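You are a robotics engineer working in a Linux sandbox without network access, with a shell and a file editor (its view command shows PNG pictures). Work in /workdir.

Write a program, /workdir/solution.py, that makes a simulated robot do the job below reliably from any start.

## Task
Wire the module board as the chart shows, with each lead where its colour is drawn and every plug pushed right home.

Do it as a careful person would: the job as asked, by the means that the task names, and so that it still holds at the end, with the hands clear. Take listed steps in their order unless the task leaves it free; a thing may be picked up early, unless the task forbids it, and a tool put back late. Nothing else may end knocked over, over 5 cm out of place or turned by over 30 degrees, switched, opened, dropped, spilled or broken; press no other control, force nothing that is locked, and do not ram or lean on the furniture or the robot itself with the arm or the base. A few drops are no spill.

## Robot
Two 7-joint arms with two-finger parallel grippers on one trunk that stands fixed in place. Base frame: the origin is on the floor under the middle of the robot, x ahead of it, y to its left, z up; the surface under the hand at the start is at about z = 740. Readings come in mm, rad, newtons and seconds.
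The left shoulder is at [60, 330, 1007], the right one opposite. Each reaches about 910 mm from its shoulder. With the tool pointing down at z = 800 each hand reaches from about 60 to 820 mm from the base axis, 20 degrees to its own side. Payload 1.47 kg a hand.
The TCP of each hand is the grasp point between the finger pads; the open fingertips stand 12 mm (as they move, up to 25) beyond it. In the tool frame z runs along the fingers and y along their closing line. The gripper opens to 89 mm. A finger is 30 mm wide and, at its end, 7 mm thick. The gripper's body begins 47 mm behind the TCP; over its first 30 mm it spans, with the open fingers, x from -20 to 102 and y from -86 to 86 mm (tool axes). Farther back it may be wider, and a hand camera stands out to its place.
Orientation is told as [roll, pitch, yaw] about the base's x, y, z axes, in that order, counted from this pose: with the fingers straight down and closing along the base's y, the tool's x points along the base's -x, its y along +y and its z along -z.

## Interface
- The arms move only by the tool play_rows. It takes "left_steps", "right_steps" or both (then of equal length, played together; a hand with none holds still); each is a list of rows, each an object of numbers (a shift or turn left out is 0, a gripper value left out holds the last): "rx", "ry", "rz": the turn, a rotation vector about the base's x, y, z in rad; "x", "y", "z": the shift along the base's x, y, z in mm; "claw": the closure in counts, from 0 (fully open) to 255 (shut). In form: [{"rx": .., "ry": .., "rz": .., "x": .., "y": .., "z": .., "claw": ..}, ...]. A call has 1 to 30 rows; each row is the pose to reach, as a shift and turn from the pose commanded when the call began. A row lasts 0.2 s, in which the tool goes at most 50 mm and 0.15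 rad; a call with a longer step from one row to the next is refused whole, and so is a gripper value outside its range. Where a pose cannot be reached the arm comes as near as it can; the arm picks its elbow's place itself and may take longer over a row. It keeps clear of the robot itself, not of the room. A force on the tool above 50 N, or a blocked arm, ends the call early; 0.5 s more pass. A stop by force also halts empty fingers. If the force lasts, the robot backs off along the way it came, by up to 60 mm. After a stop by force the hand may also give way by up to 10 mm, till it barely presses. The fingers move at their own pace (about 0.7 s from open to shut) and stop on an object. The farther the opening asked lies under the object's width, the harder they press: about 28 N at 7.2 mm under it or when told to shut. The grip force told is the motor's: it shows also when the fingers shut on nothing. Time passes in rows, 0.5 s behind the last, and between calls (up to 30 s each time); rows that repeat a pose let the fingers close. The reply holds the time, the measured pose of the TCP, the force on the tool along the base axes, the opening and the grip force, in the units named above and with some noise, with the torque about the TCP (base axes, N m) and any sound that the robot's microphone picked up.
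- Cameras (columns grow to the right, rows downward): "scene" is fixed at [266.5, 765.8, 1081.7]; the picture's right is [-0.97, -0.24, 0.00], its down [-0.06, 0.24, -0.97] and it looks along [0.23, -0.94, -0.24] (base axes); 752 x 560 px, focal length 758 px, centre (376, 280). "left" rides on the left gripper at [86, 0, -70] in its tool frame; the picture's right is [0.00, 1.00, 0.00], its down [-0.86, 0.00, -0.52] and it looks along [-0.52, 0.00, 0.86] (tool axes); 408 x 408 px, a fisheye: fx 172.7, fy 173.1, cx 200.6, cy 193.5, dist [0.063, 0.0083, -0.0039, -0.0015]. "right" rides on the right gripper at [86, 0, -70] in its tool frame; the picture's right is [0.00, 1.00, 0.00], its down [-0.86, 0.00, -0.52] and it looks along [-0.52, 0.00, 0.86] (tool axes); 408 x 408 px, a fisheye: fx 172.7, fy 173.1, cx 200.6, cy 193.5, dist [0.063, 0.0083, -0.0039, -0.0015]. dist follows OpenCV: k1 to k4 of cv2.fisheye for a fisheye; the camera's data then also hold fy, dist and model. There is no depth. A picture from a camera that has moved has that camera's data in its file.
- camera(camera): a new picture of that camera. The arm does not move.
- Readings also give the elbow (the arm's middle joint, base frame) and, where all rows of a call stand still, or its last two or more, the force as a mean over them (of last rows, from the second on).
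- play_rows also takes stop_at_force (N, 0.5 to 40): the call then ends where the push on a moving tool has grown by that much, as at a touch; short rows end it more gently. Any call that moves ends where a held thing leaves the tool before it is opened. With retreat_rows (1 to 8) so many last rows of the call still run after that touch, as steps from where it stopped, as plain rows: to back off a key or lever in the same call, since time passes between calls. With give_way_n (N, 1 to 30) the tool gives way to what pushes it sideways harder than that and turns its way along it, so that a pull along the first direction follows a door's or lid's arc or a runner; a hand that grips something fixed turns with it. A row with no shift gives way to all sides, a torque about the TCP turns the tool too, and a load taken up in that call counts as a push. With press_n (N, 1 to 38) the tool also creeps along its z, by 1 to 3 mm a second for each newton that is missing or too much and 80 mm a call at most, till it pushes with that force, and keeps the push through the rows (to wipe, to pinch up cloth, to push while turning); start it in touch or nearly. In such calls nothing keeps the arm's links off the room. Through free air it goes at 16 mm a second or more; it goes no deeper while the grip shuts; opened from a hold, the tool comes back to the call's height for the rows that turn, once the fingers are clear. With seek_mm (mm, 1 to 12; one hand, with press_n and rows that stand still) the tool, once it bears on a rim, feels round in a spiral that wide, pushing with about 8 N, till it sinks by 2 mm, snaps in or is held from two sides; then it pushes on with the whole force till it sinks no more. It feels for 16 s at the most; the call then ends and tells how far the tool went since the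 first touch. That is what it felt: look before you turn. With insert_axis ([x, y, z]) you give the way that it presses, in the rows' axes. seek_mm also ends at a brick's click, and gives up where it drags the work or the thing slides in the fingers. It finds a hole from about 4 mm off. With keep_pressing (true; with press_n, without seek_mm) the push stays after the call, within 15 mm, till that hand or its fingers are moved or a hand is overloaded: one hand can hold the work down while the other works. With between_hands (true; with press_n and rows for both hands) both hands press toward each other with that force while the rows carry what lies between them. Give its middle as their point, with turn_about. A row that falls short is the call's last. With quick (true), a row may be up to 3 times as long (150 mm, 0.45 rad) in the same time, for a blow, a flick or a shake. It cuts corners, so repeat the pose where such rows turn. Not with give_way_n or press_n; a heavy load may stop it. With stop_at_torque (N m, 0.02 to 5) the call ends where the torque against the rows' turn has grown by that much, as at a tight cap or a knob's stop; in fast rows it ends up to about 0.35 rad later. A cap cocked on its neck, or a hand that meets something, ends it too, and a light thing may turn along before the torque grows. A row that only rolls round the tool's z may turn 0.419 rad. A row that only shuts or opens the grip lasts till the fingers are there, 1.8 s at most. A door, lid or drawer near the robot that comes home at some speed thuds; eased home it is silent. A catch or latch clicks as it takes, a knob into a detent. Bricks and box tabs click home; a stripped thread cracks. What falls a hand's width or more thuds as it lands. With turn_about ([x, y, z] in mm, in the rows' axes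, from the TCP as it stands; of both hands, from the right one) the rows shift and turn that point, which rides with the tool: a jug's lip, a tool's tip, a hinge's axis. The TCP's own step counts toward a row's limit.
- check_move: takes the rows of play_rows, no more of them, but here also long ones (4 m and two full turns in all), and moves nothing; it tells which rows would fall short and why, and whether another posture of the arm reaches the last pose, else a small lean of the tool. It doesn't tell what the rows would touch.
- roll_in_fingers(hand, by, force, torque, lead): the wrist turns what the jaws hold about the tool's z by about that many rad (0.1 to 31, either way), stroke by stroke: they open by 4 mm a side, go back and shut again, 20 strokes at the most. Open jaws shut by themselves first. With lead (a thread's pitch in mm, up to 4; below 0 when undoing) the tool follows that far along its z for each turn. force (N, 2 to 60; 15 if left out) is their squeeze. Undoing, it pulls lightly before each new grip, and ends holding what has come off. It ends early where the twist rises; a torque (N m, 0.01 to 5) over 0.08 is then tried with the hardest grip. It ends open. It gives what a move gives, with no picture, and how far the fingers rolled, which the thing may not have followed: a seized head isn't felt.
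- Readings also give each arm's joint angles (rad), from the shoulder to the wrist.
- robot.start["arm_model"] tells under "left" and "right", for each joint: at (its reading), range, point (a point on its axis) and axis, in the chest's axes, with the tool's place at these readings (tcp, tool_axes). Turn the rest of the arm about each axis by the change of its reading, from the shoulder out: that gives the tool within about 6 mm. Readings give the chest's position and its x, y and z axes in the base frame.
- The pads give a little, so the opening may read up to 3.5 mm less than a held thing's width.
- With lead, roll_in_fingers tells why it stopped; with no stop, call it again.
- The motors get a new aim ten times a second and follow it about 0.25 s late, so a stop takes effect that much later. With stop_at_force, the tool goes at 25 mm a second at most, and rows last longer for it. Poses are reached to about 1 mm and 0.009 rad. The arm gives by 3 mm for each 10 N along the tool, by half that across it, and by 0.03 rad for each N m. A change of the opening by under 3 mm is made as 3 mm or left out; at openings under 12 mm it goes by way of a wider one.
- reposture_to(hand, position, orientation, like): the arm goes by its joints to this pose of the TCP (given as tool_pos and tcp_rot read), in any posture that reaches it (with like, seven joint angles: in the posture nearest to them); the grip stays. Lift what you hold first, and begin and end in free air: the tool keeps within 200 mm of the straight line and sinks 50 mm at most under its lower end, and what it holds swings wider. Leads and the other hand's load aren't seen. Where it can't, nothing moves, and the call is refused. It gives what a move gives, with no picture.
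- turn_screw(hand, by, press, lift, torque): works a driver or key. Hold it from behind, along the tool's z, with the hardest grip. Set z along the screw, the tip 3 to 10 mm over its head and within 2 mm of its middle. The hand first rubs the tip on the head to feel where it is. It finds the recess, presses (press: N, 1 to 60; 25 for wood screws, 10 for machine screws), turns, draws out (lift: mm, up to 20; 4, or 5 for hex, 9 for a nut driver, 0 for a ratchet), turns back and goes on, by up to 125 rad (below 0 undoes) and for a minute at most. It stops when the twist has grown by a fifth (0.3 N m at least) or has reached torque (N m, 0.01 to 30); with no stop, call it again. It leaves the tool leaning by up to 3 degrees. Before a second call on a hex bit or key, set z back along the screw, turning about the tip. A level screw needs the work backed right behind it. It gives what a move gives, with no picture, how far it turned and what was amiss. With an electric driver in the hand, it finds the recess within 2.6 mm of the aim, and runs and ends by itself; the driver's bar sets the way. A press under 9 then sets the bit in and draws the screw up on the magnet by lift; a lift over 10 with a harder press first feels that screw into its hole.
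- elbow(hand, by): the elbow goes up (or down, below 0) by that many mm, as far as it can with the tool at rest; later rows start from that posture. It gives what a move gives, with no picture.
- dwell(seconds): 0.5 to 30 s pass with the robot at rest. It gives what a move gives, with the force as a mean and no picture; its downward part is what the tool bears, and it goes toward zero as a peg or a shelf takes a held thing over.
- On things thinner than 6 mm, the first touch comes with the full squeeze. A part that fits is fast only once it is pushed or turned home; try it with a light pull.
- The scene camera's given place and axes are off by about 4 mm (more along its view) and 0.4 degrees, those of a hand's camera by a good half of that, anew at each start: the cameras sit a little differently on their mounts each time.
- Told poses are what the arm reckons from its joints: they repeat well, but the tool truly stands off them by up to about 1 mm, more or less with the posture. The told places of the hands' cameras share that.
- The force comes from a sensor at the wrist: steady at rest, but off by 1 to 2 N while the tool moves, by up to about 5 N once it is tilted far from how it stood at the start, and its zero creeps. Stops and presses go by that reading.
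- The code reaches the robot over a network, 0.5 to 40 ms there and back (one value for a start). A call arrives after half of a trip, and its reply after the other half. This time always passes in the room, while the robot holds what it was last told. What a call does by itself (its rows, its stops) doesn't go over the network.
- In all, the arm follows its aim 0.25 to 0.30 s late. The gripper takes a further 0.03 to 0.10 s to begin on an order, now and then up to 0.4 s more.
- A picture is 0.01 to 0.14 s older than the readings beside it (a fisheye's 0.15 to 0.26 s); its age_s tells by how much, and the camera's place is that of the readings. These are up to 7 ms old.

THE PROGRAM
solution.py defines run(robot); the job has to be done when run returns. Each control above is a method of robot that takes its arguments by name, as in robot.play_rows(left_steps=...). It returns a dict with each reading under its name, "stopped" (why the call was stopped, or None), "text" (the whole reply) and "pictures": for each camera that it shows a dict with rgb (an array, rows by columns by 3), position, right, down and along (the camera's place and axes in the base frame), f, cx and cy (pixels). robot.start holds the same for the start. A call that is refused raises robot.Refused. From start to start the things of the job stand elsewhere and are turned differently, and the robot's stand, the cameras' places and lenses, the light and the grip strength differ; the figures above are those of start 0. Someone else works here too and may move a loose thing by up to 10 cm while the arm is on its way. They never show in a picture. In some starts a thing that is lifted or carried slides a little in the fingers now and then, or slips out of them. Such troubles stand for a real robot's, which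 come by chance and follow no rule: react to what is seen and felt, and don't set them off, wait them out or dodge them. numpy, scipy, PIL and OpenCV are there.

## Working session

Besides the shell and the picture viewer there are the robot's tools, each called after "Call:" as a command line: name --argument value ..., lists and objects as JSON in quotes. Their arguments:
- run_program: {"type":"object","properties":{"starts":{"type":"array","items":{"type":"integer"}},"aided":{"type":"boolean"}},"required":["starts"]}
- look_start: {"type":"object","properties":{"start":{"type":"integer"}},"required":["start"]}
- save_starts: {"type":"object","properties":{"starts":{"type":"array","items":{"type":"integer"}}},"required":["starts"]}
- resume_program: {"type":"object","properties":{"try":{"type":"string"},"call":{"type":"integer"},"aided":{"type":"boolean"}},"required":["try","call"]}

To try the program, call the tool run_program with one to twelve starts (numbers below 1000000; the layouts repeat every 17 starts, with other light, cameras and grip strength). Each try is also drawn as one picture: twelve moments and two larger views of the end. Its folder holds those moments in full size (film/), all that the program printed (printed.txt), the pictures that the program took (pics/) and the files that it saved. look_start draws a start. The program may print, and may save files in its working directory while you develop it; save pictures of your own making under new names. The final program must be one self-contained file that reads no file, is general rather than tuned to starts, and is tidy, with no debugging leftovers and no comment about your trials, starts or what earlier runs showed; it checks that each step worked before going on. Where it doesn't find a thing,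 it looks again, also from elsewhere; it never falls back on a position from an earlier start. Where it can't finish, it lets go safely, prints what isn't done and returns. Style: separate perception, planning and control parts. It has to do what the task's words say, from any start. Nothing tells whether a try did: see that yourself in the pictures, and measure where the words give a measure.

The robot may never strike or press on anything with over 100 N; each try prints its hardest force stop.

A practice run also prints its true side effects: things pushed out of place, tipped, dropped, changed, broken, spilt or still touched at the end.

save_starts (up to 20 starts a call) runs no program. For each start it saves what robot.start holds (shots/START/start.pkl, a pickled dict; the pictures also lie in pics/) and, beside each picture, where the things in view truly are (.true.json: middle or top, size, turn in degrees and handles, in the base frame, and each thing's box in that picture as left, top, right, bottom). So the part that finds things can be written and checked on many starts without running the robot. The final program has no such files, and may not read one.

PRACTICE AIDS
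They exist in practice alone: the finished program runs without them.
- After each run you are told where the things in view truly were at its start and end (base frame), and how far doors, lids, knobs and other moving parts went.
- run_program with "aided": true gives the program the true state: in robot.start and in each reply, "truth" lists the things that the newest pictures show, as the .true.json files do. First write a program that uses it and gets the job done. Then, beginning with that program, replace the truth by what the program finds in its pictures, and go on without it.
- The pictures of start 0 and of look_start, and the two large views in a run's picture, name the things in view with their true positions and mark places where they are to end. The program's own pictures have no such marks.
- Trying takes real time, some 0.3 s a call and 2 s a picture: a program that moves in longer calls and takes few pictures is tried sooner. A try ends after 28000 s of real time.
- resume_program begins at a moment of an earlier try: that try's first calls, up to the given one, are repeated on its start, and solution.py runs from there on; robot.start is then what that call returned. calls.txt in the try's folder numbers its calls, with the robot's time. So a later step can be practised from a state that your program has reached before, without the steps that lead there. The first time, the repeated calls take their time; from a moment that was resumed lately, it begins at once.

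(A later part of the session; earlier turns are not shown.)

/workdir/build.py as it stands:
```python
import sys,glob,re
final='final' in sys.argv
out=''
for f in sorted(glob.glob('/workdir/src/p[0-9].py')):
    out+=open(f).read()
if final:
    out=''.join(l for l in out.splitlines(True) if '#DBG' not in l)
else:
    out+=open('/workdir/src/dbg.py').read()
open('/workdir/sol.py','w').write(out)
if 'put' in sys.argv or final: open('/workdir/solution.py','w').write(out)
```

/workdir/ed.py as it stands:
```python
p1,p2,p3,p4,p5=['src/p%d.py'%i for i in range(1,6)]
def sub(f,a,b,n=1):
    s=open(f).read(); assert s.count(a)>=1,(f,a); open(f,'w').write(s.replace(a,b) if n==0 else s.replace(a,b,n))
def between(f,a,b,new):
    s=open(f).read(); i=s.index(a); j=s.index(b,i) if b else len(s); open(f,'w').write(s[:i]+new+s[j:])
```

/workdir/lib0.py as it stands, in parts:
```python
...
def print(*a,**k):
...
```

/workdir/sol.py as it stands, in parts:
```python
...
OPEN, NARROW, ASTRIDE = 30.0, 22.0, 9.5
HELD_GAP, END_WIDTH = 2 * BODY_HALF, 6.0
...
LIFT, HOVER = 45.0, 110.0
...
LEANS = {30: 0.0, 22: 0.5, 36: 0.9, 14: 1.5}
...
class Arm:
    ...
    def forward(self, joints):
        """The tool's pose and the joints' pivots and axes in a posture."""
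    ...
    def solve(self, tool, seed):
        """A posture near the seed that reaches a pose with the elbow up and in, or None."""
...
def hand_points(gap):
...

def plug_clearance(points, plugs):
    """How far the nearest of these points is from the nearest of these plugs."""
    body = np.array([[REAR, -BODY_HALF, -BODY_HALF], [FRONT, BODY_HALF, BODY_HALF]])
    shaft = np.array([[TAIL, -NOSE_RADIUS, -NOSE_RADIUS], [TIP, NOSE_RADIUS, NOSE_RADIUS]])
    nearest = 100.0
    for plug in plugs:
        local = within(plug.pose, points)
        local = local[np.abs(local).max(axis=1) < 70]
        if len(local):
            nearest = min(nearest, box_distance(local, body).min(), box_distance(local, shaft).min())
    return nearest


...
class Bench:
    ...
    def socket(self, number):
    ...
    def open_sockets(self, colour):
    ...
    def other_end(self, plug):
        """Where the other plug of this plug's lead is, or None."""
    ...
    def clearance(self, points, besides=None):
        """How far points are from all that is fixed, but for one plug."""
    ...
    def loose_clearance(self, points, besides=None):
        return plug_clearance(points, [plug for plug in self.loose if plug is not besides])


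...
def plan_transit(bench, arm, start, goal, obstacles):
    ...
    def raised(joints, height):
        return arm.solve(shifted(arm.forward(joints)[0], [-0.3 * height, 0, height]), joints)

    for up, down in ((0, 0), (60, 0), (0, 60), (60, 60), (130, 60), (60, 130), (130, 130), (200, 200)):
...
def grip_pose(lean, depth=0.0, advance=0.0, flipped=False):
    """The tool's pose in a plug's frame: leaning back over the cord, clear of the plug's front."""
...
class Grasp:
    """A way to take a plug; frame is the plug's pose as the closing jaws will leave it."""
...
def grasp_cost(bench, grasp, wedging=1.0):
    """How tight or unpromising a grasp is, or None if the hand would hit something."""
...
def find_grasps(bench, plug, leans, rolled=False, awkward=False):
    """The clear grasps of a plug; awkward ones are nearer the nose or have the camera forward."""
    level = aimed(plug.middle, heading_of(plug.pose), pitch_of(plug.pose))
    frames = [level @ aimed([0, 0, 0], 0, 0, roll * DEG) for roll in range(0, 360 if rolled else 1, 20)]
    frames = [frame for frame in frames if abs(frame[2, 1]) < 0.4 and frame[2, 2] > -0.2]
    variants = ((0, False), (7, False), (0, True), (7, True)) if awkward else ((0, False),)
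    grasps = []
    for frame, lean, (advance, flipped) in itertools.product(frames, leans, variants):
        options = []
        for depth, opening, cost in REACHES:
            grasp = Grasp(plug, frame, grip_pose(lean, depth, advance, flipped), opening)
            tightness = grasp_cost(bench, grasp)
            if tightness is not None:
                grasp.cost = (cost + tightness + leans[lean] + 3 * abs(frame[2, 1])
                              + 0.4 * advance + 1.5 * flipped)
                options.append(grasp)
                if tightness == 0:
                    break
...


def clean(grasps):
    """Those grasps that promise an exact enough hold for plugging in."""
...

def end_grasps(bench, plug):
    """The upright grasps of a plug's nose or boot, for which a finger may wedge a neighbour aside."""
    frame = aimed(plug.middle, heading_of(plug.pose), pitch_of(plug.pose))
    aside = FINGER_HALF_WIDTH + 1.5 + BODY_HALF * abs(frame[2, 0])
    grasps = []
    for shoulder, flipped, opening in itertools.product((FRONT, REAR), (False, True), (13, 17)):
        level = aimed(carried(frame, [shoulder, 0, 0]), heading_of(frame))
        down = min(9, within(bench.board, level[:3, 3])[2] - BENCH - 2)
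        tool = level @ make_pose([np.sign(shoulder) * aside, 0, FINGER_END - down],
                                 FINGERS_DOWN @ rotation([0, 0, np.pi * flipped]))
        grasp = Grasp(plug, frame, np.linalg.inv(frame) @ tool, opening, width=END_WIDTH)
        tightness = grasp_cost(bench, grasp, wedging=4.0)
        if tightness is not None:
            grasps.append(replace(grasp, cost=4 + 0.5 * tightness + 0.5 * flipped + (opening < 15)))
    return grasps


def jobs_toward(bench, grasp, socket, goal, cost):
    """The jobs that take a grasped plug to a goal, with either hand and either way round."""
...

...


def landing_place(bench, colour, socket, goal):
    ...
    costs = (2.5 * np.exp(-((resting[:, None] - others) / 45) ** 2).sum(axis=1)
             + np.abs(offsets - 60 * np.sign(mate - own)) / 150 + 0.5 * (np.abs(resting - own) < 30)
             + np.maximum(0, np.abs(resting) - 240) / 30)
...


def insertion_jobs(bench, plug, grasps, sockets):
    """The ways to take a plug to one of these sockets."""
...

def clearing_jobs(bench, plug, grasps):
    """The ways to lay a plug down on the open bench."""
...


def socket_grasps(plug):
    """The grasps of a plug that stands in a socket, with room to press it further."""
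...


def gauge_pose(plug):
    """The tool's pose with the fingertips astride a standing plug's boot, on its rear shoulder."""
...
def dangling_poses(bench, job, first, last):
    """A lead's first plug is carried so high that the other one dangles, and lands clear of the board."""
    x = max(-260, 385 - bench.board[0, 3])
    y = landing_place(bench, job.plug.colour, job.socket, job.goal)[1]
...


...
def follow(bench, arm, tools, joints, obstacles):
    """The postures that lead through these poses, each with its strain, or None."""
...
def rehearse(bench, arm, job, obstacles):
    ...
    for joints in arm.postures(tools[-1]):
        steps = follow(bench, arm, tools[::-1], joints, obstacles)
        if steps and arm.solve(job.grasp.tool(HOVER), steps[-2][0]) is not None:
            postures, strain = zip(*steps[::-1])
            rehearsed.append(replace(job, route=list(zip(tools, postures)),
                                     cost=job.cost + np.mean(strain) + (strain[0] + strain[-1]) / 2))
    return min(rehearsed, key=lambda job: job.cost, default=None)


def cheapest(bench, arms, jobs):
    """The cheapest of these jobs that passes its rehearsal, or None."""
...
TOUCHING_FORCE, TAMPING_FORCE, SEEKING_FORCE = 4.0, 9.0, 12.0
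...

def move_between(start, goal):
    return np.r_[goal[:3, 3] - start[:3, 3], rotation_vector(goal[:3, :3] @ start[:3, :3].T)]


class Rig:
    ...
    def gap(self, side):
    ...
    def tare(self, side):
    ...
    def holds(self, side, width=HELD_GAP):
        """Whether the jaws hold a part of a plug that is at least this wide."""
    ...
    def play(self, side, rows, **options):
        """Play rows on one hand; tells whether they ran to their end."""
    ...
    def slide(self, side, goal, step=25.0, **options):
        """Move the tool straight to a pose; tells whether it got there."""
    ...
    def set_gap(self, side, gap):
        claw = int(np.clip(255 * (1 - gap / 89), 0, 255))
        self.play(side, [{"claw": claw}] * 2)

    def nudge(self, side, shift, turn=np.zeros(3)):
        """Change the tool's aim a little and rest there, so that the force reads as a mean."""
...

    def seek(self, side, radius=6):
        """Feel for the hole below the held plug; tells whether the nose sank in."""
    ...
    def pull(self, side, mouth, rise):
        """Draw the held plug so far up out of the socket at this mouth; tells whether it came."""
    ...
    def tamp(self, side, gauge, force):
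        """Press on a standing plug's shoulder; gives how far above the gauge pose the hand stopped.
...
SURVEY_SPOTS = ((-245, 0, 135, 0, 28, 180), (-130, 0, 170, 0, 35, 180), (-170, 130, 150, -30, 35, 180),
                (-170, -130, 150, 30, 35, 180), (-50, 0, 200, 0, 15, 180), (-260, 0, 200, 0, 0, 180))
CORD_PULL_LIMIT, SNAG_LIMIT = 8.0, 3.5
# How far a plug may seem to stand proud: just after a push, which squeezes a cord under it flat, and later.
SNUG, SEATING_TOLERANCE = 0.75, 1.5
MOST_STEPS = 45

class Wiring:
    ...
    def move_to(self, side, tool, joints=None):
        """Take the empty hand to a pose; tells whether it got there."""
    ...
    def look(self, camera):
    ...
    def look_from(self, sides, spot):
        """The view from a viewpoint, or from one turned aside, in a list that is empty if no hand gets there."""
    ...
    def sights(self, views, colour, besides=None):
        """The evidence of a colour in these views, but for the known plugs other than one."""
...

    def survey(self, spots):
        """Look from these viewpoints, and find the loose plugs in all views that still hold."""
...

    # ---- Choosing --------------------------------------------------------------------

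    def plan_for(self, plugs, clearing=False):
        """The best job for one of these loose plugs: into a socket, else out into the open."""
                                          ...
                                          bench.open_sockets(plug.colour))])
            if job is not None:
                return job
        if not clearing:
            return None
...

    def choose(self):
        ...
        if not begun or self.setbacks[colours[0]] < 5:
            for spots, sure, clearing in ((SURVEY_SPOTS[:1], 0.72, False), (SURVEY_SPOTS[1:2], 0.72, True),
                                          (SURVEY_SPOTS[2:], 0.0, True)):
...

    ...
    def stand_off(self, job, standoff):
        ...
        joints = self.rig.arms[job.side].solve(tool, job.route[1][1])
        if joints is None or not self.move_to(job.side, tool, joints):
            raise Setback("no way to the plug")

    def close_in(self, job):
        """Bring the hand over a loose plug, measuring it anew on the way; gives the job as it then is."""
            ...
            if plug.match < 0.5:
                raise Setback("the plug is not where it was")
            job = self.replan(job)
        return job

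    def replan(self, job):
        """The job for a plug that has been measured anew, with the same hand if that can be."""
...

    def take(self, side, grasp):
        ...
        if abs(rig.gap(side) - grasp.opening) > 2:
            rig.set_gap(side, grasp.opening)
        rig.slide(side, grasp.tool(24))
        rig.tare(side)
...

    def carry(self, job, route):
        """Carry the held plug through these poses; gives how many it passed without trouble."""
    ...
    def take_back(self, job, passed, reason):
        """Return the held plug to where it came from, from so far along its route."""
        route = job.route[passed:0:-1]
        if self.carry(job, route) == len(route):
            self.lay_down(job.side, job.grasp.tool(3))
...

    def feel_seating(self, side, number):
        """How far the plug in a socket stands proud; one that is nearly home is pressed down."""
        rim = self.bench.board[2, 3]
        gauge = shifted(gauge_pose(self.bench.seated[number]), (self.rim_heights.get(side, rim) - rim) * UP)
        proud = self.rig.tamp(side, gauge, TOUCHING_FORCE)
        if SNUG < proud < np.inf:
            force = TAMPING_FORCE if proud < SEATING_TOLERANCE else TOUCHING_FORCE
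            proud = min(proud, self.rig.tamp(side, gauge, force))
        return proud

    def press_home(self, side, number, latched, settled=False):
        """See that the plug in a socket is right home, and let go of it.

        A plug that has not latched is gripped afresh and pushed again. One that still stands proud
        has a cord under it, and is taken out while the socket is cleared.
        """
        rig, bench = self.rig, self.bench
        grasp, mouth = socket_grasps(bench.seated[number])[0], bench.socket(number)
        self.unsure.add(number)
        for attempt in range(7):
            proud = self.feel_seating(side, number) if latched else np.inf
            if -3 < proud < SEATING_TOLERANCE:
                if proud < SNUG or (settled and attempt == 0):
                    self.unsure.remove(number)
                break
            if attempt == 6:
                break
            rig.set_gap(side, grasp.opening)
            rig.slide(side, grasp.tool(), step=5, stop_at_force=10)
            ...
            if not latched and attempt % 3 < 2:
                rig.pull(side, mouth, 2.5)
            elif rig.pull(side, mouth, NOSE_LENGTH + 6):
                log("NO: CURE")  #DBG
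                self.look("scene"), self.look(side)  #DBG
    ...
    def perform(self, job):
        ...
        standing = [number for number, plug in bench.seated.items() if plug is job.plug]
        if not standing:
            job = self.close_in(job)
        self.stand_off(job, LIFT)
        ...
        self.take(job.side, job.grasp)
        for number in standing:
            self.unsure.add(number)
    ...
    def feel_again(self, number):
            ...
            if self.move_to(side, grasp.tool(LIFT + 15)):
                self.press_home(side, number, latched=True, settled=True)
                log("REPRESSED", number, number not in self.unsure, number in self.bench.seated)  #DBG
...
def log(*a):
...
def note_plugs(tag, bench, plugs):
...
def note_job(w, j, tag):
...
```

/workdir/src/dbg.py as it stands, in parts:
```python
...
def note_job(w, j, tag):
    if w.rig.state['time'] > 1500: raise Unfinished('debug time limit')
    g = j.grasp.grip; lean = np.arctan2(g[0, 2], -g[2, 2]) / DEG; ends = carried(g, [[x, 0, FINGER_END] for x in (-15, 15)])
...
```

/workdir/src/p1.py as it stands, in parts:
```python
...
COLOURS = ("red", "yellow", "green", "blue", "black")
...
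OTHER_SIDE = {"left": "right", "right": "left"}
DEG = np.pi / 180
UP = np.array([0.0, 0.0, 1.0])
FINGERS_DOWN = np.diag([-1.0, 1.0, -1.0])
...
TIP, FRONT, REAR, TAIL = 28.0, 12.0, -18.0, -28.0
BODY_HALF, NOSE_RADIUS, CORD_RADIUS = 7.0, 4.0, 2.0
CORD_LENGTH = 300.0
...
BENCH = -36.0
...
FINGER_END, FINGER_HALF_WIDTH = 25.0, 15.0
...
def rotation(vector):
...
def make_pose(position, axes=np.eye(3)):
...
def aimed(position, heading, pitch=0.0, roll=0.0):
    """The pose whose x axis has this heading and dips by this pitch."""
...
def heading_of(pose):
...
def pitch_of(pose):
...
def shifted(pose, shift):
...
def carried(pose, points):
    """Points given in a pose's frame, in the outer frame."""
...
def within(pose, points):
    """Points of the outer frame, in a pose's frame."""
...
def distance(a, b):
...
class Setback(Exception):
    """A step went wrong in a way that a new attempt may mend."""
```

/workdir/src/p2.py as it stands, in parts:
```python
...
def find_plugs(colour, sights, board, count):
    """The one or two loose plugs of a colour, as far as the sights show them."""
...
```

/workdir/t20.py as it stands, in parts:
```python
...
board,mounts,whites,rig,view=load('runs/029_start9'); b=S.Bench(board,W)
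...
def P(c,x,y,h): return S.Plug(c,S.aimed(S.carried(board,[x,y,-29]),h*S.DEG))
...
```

```bash
cd /workdir && cat > e31.py <<'E'
from ed import *
# --- planning
between(p3,'def plug_clearance','    nearest = 100.0','''def plug_clearance(points, plugs, cord=0.0):
    """How far the nearest of these points is from the nearest of these plugs with so much cord."""
    body = np.array([[REAR, -BODY_HALF, -BODY_HALF], [FRONT, BODY_HALF, BODY_HALF]])
    shaft = np.array([[TAIL - cord, -NOSE_RADIUS, -NOSE_RADIUS], [TIP, NOSE_RADIUS, NOSE_RADIUS]])
''')
sub(p3,'[plug for plug in self.loose if plug is not besides])\n','[plug for plug in self.loose if plug is not besides], cord=12)\n')
sub(p3,'''        return arm.solve(shifted(arm.forward(joints)[0], [-0.3 * height, 0, height]), joints)
''','''        tries = (arm.solve(shifted(arm.forward(joints)[0], [slope * height, 0, height]), joints)
                 for slope in (-0.3, 0.4))
        return next((posture for posture in tries if posture is not None), None)
''')
sub(p3,'''roll * DEG) for roll in range(0, 360 if rolled else 1, 20)]''','''roll * DEG) for roll in np.arange(0, 360 if rolled else 1, 22.5)]''')
between(p3,'def end_grasps','def jobs_toward','''def end_grasps(bench, plug):
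    """The upright grasps of a plug's nose or boot, for which a finger may wedge a neighbour aside."""
    frame = aimed(plug.middle, heading_of(plug.pose), pitch_of(plug.pose))
    aside = FINGER_HALF_WIDTH + 1.5 + BODY_HALF * abs(frame[2, 0])
    grasps = []
    for shoulder, flipped, offset in itertools.product((FRONT, REAR - 4), (False, True), (-3.5, 0, 3.5)):
        level = aimed(carried(frame, [shoulder, 0, 0]), heading_of(frame))
        down = min(9, within(bench.board, level[:3, 3])[2] - BENCH - 2)
        tool = level @ make_pose([np.sign(shoulder) * aside, offset, FINGER_END - down],
                                 FINGERS_DOWN @ rotation([0, 0, np.pi * flipped]))
        grasp = Grasp(plug, frame, np.linalg.inv(frame) @ tool, 17, width=END_WIDTH)
        tightness = grasp_cost(bench, grasp, wedging=3.0)
        if tightness is not None:
            grasps.append(replace(grasp, cost=2.5 + tightness + 0.4 * abs(offset) + 0.5 * flipped))
    return grasps


''')
sub(p3,'''+ np.abs(offsets - 60 * np.sign(mate - own)) / 150 + 0.5 * (np.abs(resting - own) < 30)''',
 '''+ np.abs(offsets - 70 * np.sign(mate - own)) / 150 + np.exp(-((resting - own) / 45) ** 2)''')
between(p3,'def clearing_jobs','def socket_grasps','''def open_places(bench, plug):
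    """Poses on the open bench in which a plug could be taken for plugging in, each with its cost."""
    here, anchored = within(bench.board, plug.middle), bench.anchored(plug)
    for x, y in itertools.product((-125, -165) if anchored else (-200,),
                                  np.clip(here[1], -180, 180) + np.array([0, -60, 60])):
        place = carried(bench.board, [x, y, BENCH + BODY_HALF])
        span = distance(place, bench.other_end(plug).middle) / CORD_LENGTH if anchored else 0
        for heading in (180, 135, -135, 0) if span < 0.75 else ():
            pose = aimed(place, heading_of(bench.board) + heading * DEG)
            tightness = grasp_cost(bench, Grasp(plug, shifted(pose, 8 * bench.board[:3, 0]), grip_pose(22), OPEN))
            if tightness is not None and tightness < 3.5:
                crowding = max(0, 45 - bench.loose_clearance(place[None], plug)) / 8
                yield pose, crowding + abs(y - here[1]) / 100 + 5 * max(0, span - 0.6)


def clearing_jobs(bench, plug, grasps):
    """The ways to lay a plug down on the open bench."""
    for pose, cost in open_places(bench, plug):
        goal = shifted(pose, 5 * UP)
        for grasp in sorted(grasps, key=lambda grasp: grasp.cost)[:12]:
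            if bench.clearance(carried(goal @ grasp.grip, hand_points(OPEN)), plug) > 1:
                yield from jobs_toward(bench, grasp, None, goal, cost)


''')
sub(p3,'x = max(-260, 385 - bench.board[0, 3])','x = max(-245, 385 - bench.board[0, 3])')
between(p3,'''        steps = follow(bench, arm, tools[::-1], joints, obstacles)''','''    return min(rehearsed''','''        steps = follow(bench, arm, tools[::-1], joints, obstacles)
        hovering = steps and follow(bench, arm, [job.grasp.tool(HOVER)], steps[-2][0], obstacles)
        if hovering:
            postures, strain = zip(*steps[::-1])
            cost = job.cost + np.mean(strain) + (strain[0] + strain[-1] + hovering[0][1]) / 2
            rehearsed.append(replace(job, route=list(zip(tools, postures)), cost=cost))
''')
# --- control
sub(p4,'''    def nudge(self''','''    def spread(self, side, by=30):
        """Open the fingers wider while they bear on something, which rolls that aside."""
        gaps = self.gap(side) + np.linspace(3, by, 10)
        self.play(side, [{"claw": closure(gap)} for gap in gaps], press_n=4)

    def nudge(self''')
sub(p4,'''        claw = int(np.clip(255 * (1 - gap / 89), 0, 255))
        self.play(side, [{"claw": claw}] * 2)''','''        self.play(side, [{"claw": closure(gap)}] * 2)''')
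sub(p4,'def move_between','''def closure(gap):
    return int(np.clip(255 * (1 - gap / 89), 0, 255))


def move_between''')
# --- job
sub(p5,'''# How far a plug may seem to stand proud: just after a push, which squeezes a cord under it flat, and later.
SNUG, SEATING_TOLERANCE = 0.75, 1.5
MOST_STEPS = 45''','''SEATING_TOLERANCE = 1.0
MOST_STEPS = 60''')
between(p5,'    def survey(self','    # ---- Choosing','''    def spot_plugs(self, views, colours):
        """Find the loose plugs of these colours anew."""
        bench = self.bench
        bench.loose = [plug for plug in bench.loose if plug.colour not in colours]
        for colour in colours:
            if count := len(bench.open_sockets(colour)):
                bench.loose += find_plugs(colour, self.sights(views, colour), bench.board, count)

    def survey(self, spots):
        """Look from these viewpoints, and find the loose plugs in all views that still hold."""
        for x, y, *posing in spots:
            spot = (x, np.clip(y + self.focus, -260, 260), *posing)
            self.views += self.look_from([self.side, OTHER_SIDE[self.side]], spot)
        self.views = [view for view in self.views if view.camera != "scene"] + [self.look("scene")]
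        self.spot_plugs(self.views, COLOURS)
        note_plugs("SURVEY", self.bench, self.bench.loose)  #DBG

''')
between(p5,'''            for spots, sure, clearing in''','''                if job is not None:
                    return job
        for plug in begun''','''            for spots, choosy, clearing in ((SURVEY_SPOTS[:1], True, False), (SURVEY_SPOTS[1:2], True, True),
                                            (SURVEY_SPOTS[2:], False, True)):
                self.survey(spots)
                job = self.plan_for([plug for plug in bench.loose if plug.colour in colours and not (
                    choosy and (plug.match < 0.72 or self.setbacks[plug.colour] >= 3))], clearing)
''')
sub(p5,'''        if joints is None or not self.move_to(job.side, tool, joints):
            raise Setback("no way to the plug")''','''        if joints is None or not self.move_to(job.side, tool, joints):
            self.rig.arms[job.side].refused.append(job.route[1][1])
            raise Setback("no way to the plug")''')
sub(p5,'''                raise Setback("the plug is not where it was")
''','''                raise Setback("the plug is not where it was")
            if standoff == HOVER:
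                self.spot_plugs(self.views + earlier, [c for c in COLOURS if c != plug.colour])
''')
between(p5,'    def replan(self','    def carry(self','''    def alike(self, job, grasps):
        """The best job that has the same hand and socket as this one, with one of these grasps, or None."""
        jobs = insertion_jobs(self.bench, job.plug, clean(grasps), [] if job.socket is None else [job.socket])
        return cheapest(self.bench, self.rig.arms, [other for other in jobs if other.side == job.side])

    def replan(self, job):
        """The job for a plug that has been measured anew, with the same hand if that can be."""
        job = self.alike(job, find_grasps(self.bench, job.plug, LEANS)) or self.plan_for([job.plug], True)
        if job is None:
            raise Setback("the plug is out of reach")
        note_job(self, job, "  REJOB")  #DBG
        return job

    def take(self, job):
        """Close the fingers on the job's plug."""
        rig, side, grasp = self.rig, job.side, job.grasp
        self.stand_off(job, LIFT)
        self.views = []
        if abs(rig.gap(side) - grasp.opening) > 2:
            rig.set_gap(side, grasp.opening)
        rig.slide(side, grasp.tool(24))
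        rig.tare(side)
        rig.slide(side, grasp.tool(), step=5, stop_at_force=6)
        log("  AT", (rig.tool(side)[:3, 3] - grasp.tool()[:3, 3]).round(1))  #DBG
        if distance(rig.tool(side)[:3, 3], grasp.tool()[:3, 3]) < 4.5:
            rig.set_gap(side, 0)
            if rig.holds(side, grasp.width):
                return
            rig.set_gap(side, grasp.opening)
        elif job.plug in self.bench.loose:
            rig.spread(side)
        log("MISSED", (rig.tool(side)[:3, 3] - grasp.tool()[:3, 3]).round(1), rig.gap(side))  #DBG
        self.bench.failed_grasps.append(grasp.tool())
        rig.slide(side, grasp.tool(LIFT), stop_at_force=SNAG_LIMIT)
        raise Setback("the plug is not between the fingers")

    def take_flat(self, job):
        """Take a loose plug, and again with the hand rolled if the jaws caught its edges; gives the job."""
        rig, tried = self.rig, []
        self.take(job)
        while rig.gap(job.side) > HELD_GAP + 2 and len(tried) < 2:
            tried.append(job.grasp.frame[:3, 1])
            rolled = self.alike(job, [grasp for grasp in find_grasps(self.bench, job.plug, LEANS, True)
                                      if all(0.3 < abs(across @ grasp.frame[:3, 1]) < 0.95 for across in tried)])
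            log("NO: EDGES", rig.gap(job.side), rolled is not None)  #DBG
            if rolled is None:
                break
            rig.set_gap(job.side, max(job.grasp.opening, NARROW + 3))
            rig.slide(job.side, job.grasp.tool(LIFT), stop_at_force=SNAG_LIMIT)
            job = rolled
            self.take(job)
        return job

''')
sub(p5,'''        route = job.route[passed:0:-1]
        if self.carry(job, route) == len(route):''','''        route = job.route[passed:0:-1]
        if self.rig.holds(job.side, job.grasp.width) and self.carry(job, route) == len(route):''')
between(p5,'    def feel_seating','''            rig.set_gap(side, grasp.opening)
            rig.slide(side, grasp.tool(), step=5, stop_at_force=10)''','''    def feel_seating(self, side, number):
        """How far the plug in a socket stands proud; one that is nearly home is pressed down."""
        rim = self.bench.board[2, 3]
        gauge = shifted(gauge_pose(self.bench.seated[number]), (self.rim_heights.get(side, rim) - rim) * UP)
        proud = self.rig.tamp(side, gauge, TOUCHING_FORCE)
        if 0.7 * SEATING_TOLERANCE < proud < np.inf:
            force = TAMPING_FORCE if proud < 1.3 * SEATING_TOLERANCE else TOUCHING_FORCE
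            proud = min(proud, self.rig.tamp(side, gauge, force))
        return proud

    def press_home(self, side, number, latched):
        """See that the plug in a socket is right home, and let go of it.

        A plug that has not latched is gripped afresh and pushed again. One that still stands proud
        has a cord under it, and is taken out while the socket is cleared.
        """
        rig, bench = self.rig, self.bench
        grasp, mouth = socket_grasps(bench.seated[number])[0], bench.socket(number)
        self.unsure.add(number)
        for attempt in range(7):
            proud = self.feel_seating(side, number) if latched else np.inf
            if proud < -2 * SEATING_TOLERANCE:
                del bench.seated[number]
            elif proud < SEATING_TOLERANCE:
                self.unsure.remove(number)
            if proud < SEATING_TOLERANCE or attempt == 6:
                break
''')
sub(p5,'''                rig.pull(side, mouth, 2.5)
''','''                rig.pull(side, mouth, 2.5)
                rig.seek(side)
''')
sub(p5,'self.press_home(side, number, latched=True, settled=True)','self.press_home(side, number, latched=True)')
between(p5,'''        if not standing:
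            job = self.close_in(job)''','''        for number in standing:''','''        if standing:
            self.take(job)
        else:
            job = self.take_flat(self.close_in(job))
        bench.failed_grasps.append(job.grasp.tool())
''')
E
python3 e31.py && python3 build.py && python3 t19.py | head -20 && cat >> t20.py <<'E'
import time
t=time.time(); print([(S.within(board,q[:3,3]).round(),round(S.heading_of(q)/S.DEG),round(c,1)) for q,c in S.open_places(b,p)],time.time()-t)
j=S.cheapest(b,rig.arms,S.clearing_jobs(b,p,S.find_grasps(b,p,S.MOVING_LEANS,True,True)+S.end_grasps(b,p))); print(S.within(board,j.goal[:3,3]),S.heading_of(j.goal)/S.DEG,j.cost,time.time()-t)
for x in (-125,-135,-145,-155,-165):
  for h in (180,135,90):
    b.loose=[P('yellow',x,110,h)]; p=b.loose[0]; print(x,h,[round(g.cost,1) for g in S.find_grasps(b,p,S.LEANS)])
E
python3 t20.py
```

```text
left 7 3.3327190984226456 6.509707020606823
[ 0.28 -0.15  0.14  2.65 -0.72  0.27  1.09]
[492.86 180.07 771.12] [ 0.48  0.26 -0.25  2.56 -0.66 -0.07 -2.41]
[492.86 180.07 816.12] [ 0.28  0.1   0.    2.59 -0.43  0.08 -2.63]
[492.86 180.07 816.12] [ 0.29  0.1  -0.    2.59 -0.43  0.08 -2.63]
[493.12 175.08 900.99] [ 0.45 -0.13 -0.08  2.51 -0.38  0.43 -1.97]
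[496.3  171.34 986.6 ] [ 0.51 -0.22 -0.08  2.3  -0.32  0.8  -1.36]
[ 501.05  170.45 1072.56] [ 0.54 -0.19 -0.09  2.01 -0.24  1.15 -0.79]
[ 480.7    23.3  1073.65] [ 0.71  0.06 -0.01  1.7  -0.18  1.3   0.09]
[ 458.07 -121.61 1074.07] [ 0.85  0.38  0.05  1.27 -0.13  1.41  0.91]
[ 458.07 -121.61 1024.07] [ 0.8   0.36  0.11  1.43 -0.16  1.26  0.94]
[511.92 -88.32 969.89] [ 0.72  0.28  0.14  1.81 -0.57  0.8   1.19]
[566.85 -55.04 912.54] [ 0.68  0.36  0.08  1.94 -1.34  0.57  1.83]
[623.9  -21.75 852.59] [ 0.71  0.57  0.    1.92 -2.07  0.76  2.52]
[678.9  -21.8  834.59] [ 0.65  0.72 -0.01  1.72 -2.1   0.69  2.5 ]
[678.9  -21.8  802.59] [ 0.66  0.79 -0.02  1.69 -2.14  0.71  2.56]
[ 0.55 -0.1  -0.22  2.57 -0.25  0.3  -2.79]
[ 0.28 -0.15  0.14  2.65 -0.72  0.27  1.09] [100.   148.94 231.76] [457.74 149.31 875.51]
[ 0.31 -0.15  0.11  2.64 -0.68  0.27  0.73] [100.   143.47 233.56] [461.23 151.72 876.5 ]
[ 0.33 -0.14  0.07  2.63 -0.64  0.27  0.38] [100.   138.34 235.22] [464.67 154.23 877.38]
[652.05 -50.1  775.99] -0.10104146192976539
[]
0
[(array([-125.,  110.,  -29.]), -135, np.float64(0.0)), (array([-125.,  110.,  -29.]), 0, np.float64(0.0)), (array([-125.,   50.,  -29.]), 180, np.float64(0.6)), (array([-125.,   50.,  -29.]), 135, np.float64(0.6)), (array([-125.,   50.,  -29.]), -135, np.float64(0.6)), (array([-125.,   50.,  -29.]), 0, np.float64(0.6)), (array([-125.,  170.,  -29.]), 180, np.float64(0.9)), (array([-125.,  170.,  -29.]), -135, np.float64(0.9)), (array([-125.,  170.,  -29.]), 0, np.float64(0.9)), (array([-165.,  110.,  -29.]), 180, np.float64(0.2)), (array([-165.,  110.,  -29.]), 135, np.float64(0.2)), (array([-165.,  110.,  -29.]), -135, np.float64(0.2)), (array([-165.,  110.,  -29.]), 0, np.float64(0.2)), (array([-165.,   50.,  -29.]), 180, np.float64(0.6)), (array([-165.,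   50.,  -29.]), 135, np.float64(0.6)), (array([-165.,   50.,  -29.]), -135, np.float64(0.6)), (array([-165.,   50.,  -29.]), 0, np.float64(0.6)), (array([-165.,  170.,  -29.]), 180, np.float64(1.3)), (array([-165.,  170.,  -29.]), 135, np.float64(1.3)), (array([-165.,  170.,  -29.]), -135, np.float64(1.3)), (array([-165.,  170.,  -29.]), 0, np.float64(1.3))] 0.07711529731750488
[-165.  110.  -24.] 179.89895853807025 0.9996778792918319 0.7263343334197998
-125 180 []
-125 135 [np.float64(0.8), np.float64(1.3), np.float64(2.3)]
-125 90 [np.float64(0.8), np.float64(1.3), np.float64(1.7), np.float64(2.3)]
-135 180 [np.float64(2.3)]
-135 135 [np.float64(0.8), np.float64(1.3), np.float64(2.3)]
-135 90 [np.float64(0.8), np.float64(1.3), np.float64(1.7), np.float64(2.3)]
-145 180 [np.float64(2.3)]
-145 135 [np.float64(0.8), np.float64(1.3), np.float64(2.3)]
-145 90 [np.float64(0.8), np.float64(1.3), np.float64(1.7), np.float64(2.3)]
-155 180 [np.float64(2.3)]
-155 135 [np.float64(0.8), np.float64(1.3), np.float64(1.7), np.float64(2.3)]
-155 90 [np.float64(0.8), np.float64(1.3), np.float64(1.7), np.float64(2.3)]
-165 180 [np.float64(1.3), np.float64(2.2), np.float64(2.3)]
-165 135 [np.float64(0.8), np.float64(1.3), np.float64(1.7), np.float64(2.3)]
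-165 90 [np.float64(0.8), np.float64(1.3), np.float64(1.7), np.float64(2.3)]
```

```bash
cd /workdir && sed -i "s/> 1500: raise/> 2100: raise/" src/dbg.py && python3 build.py put
```

```text
(no output)
```

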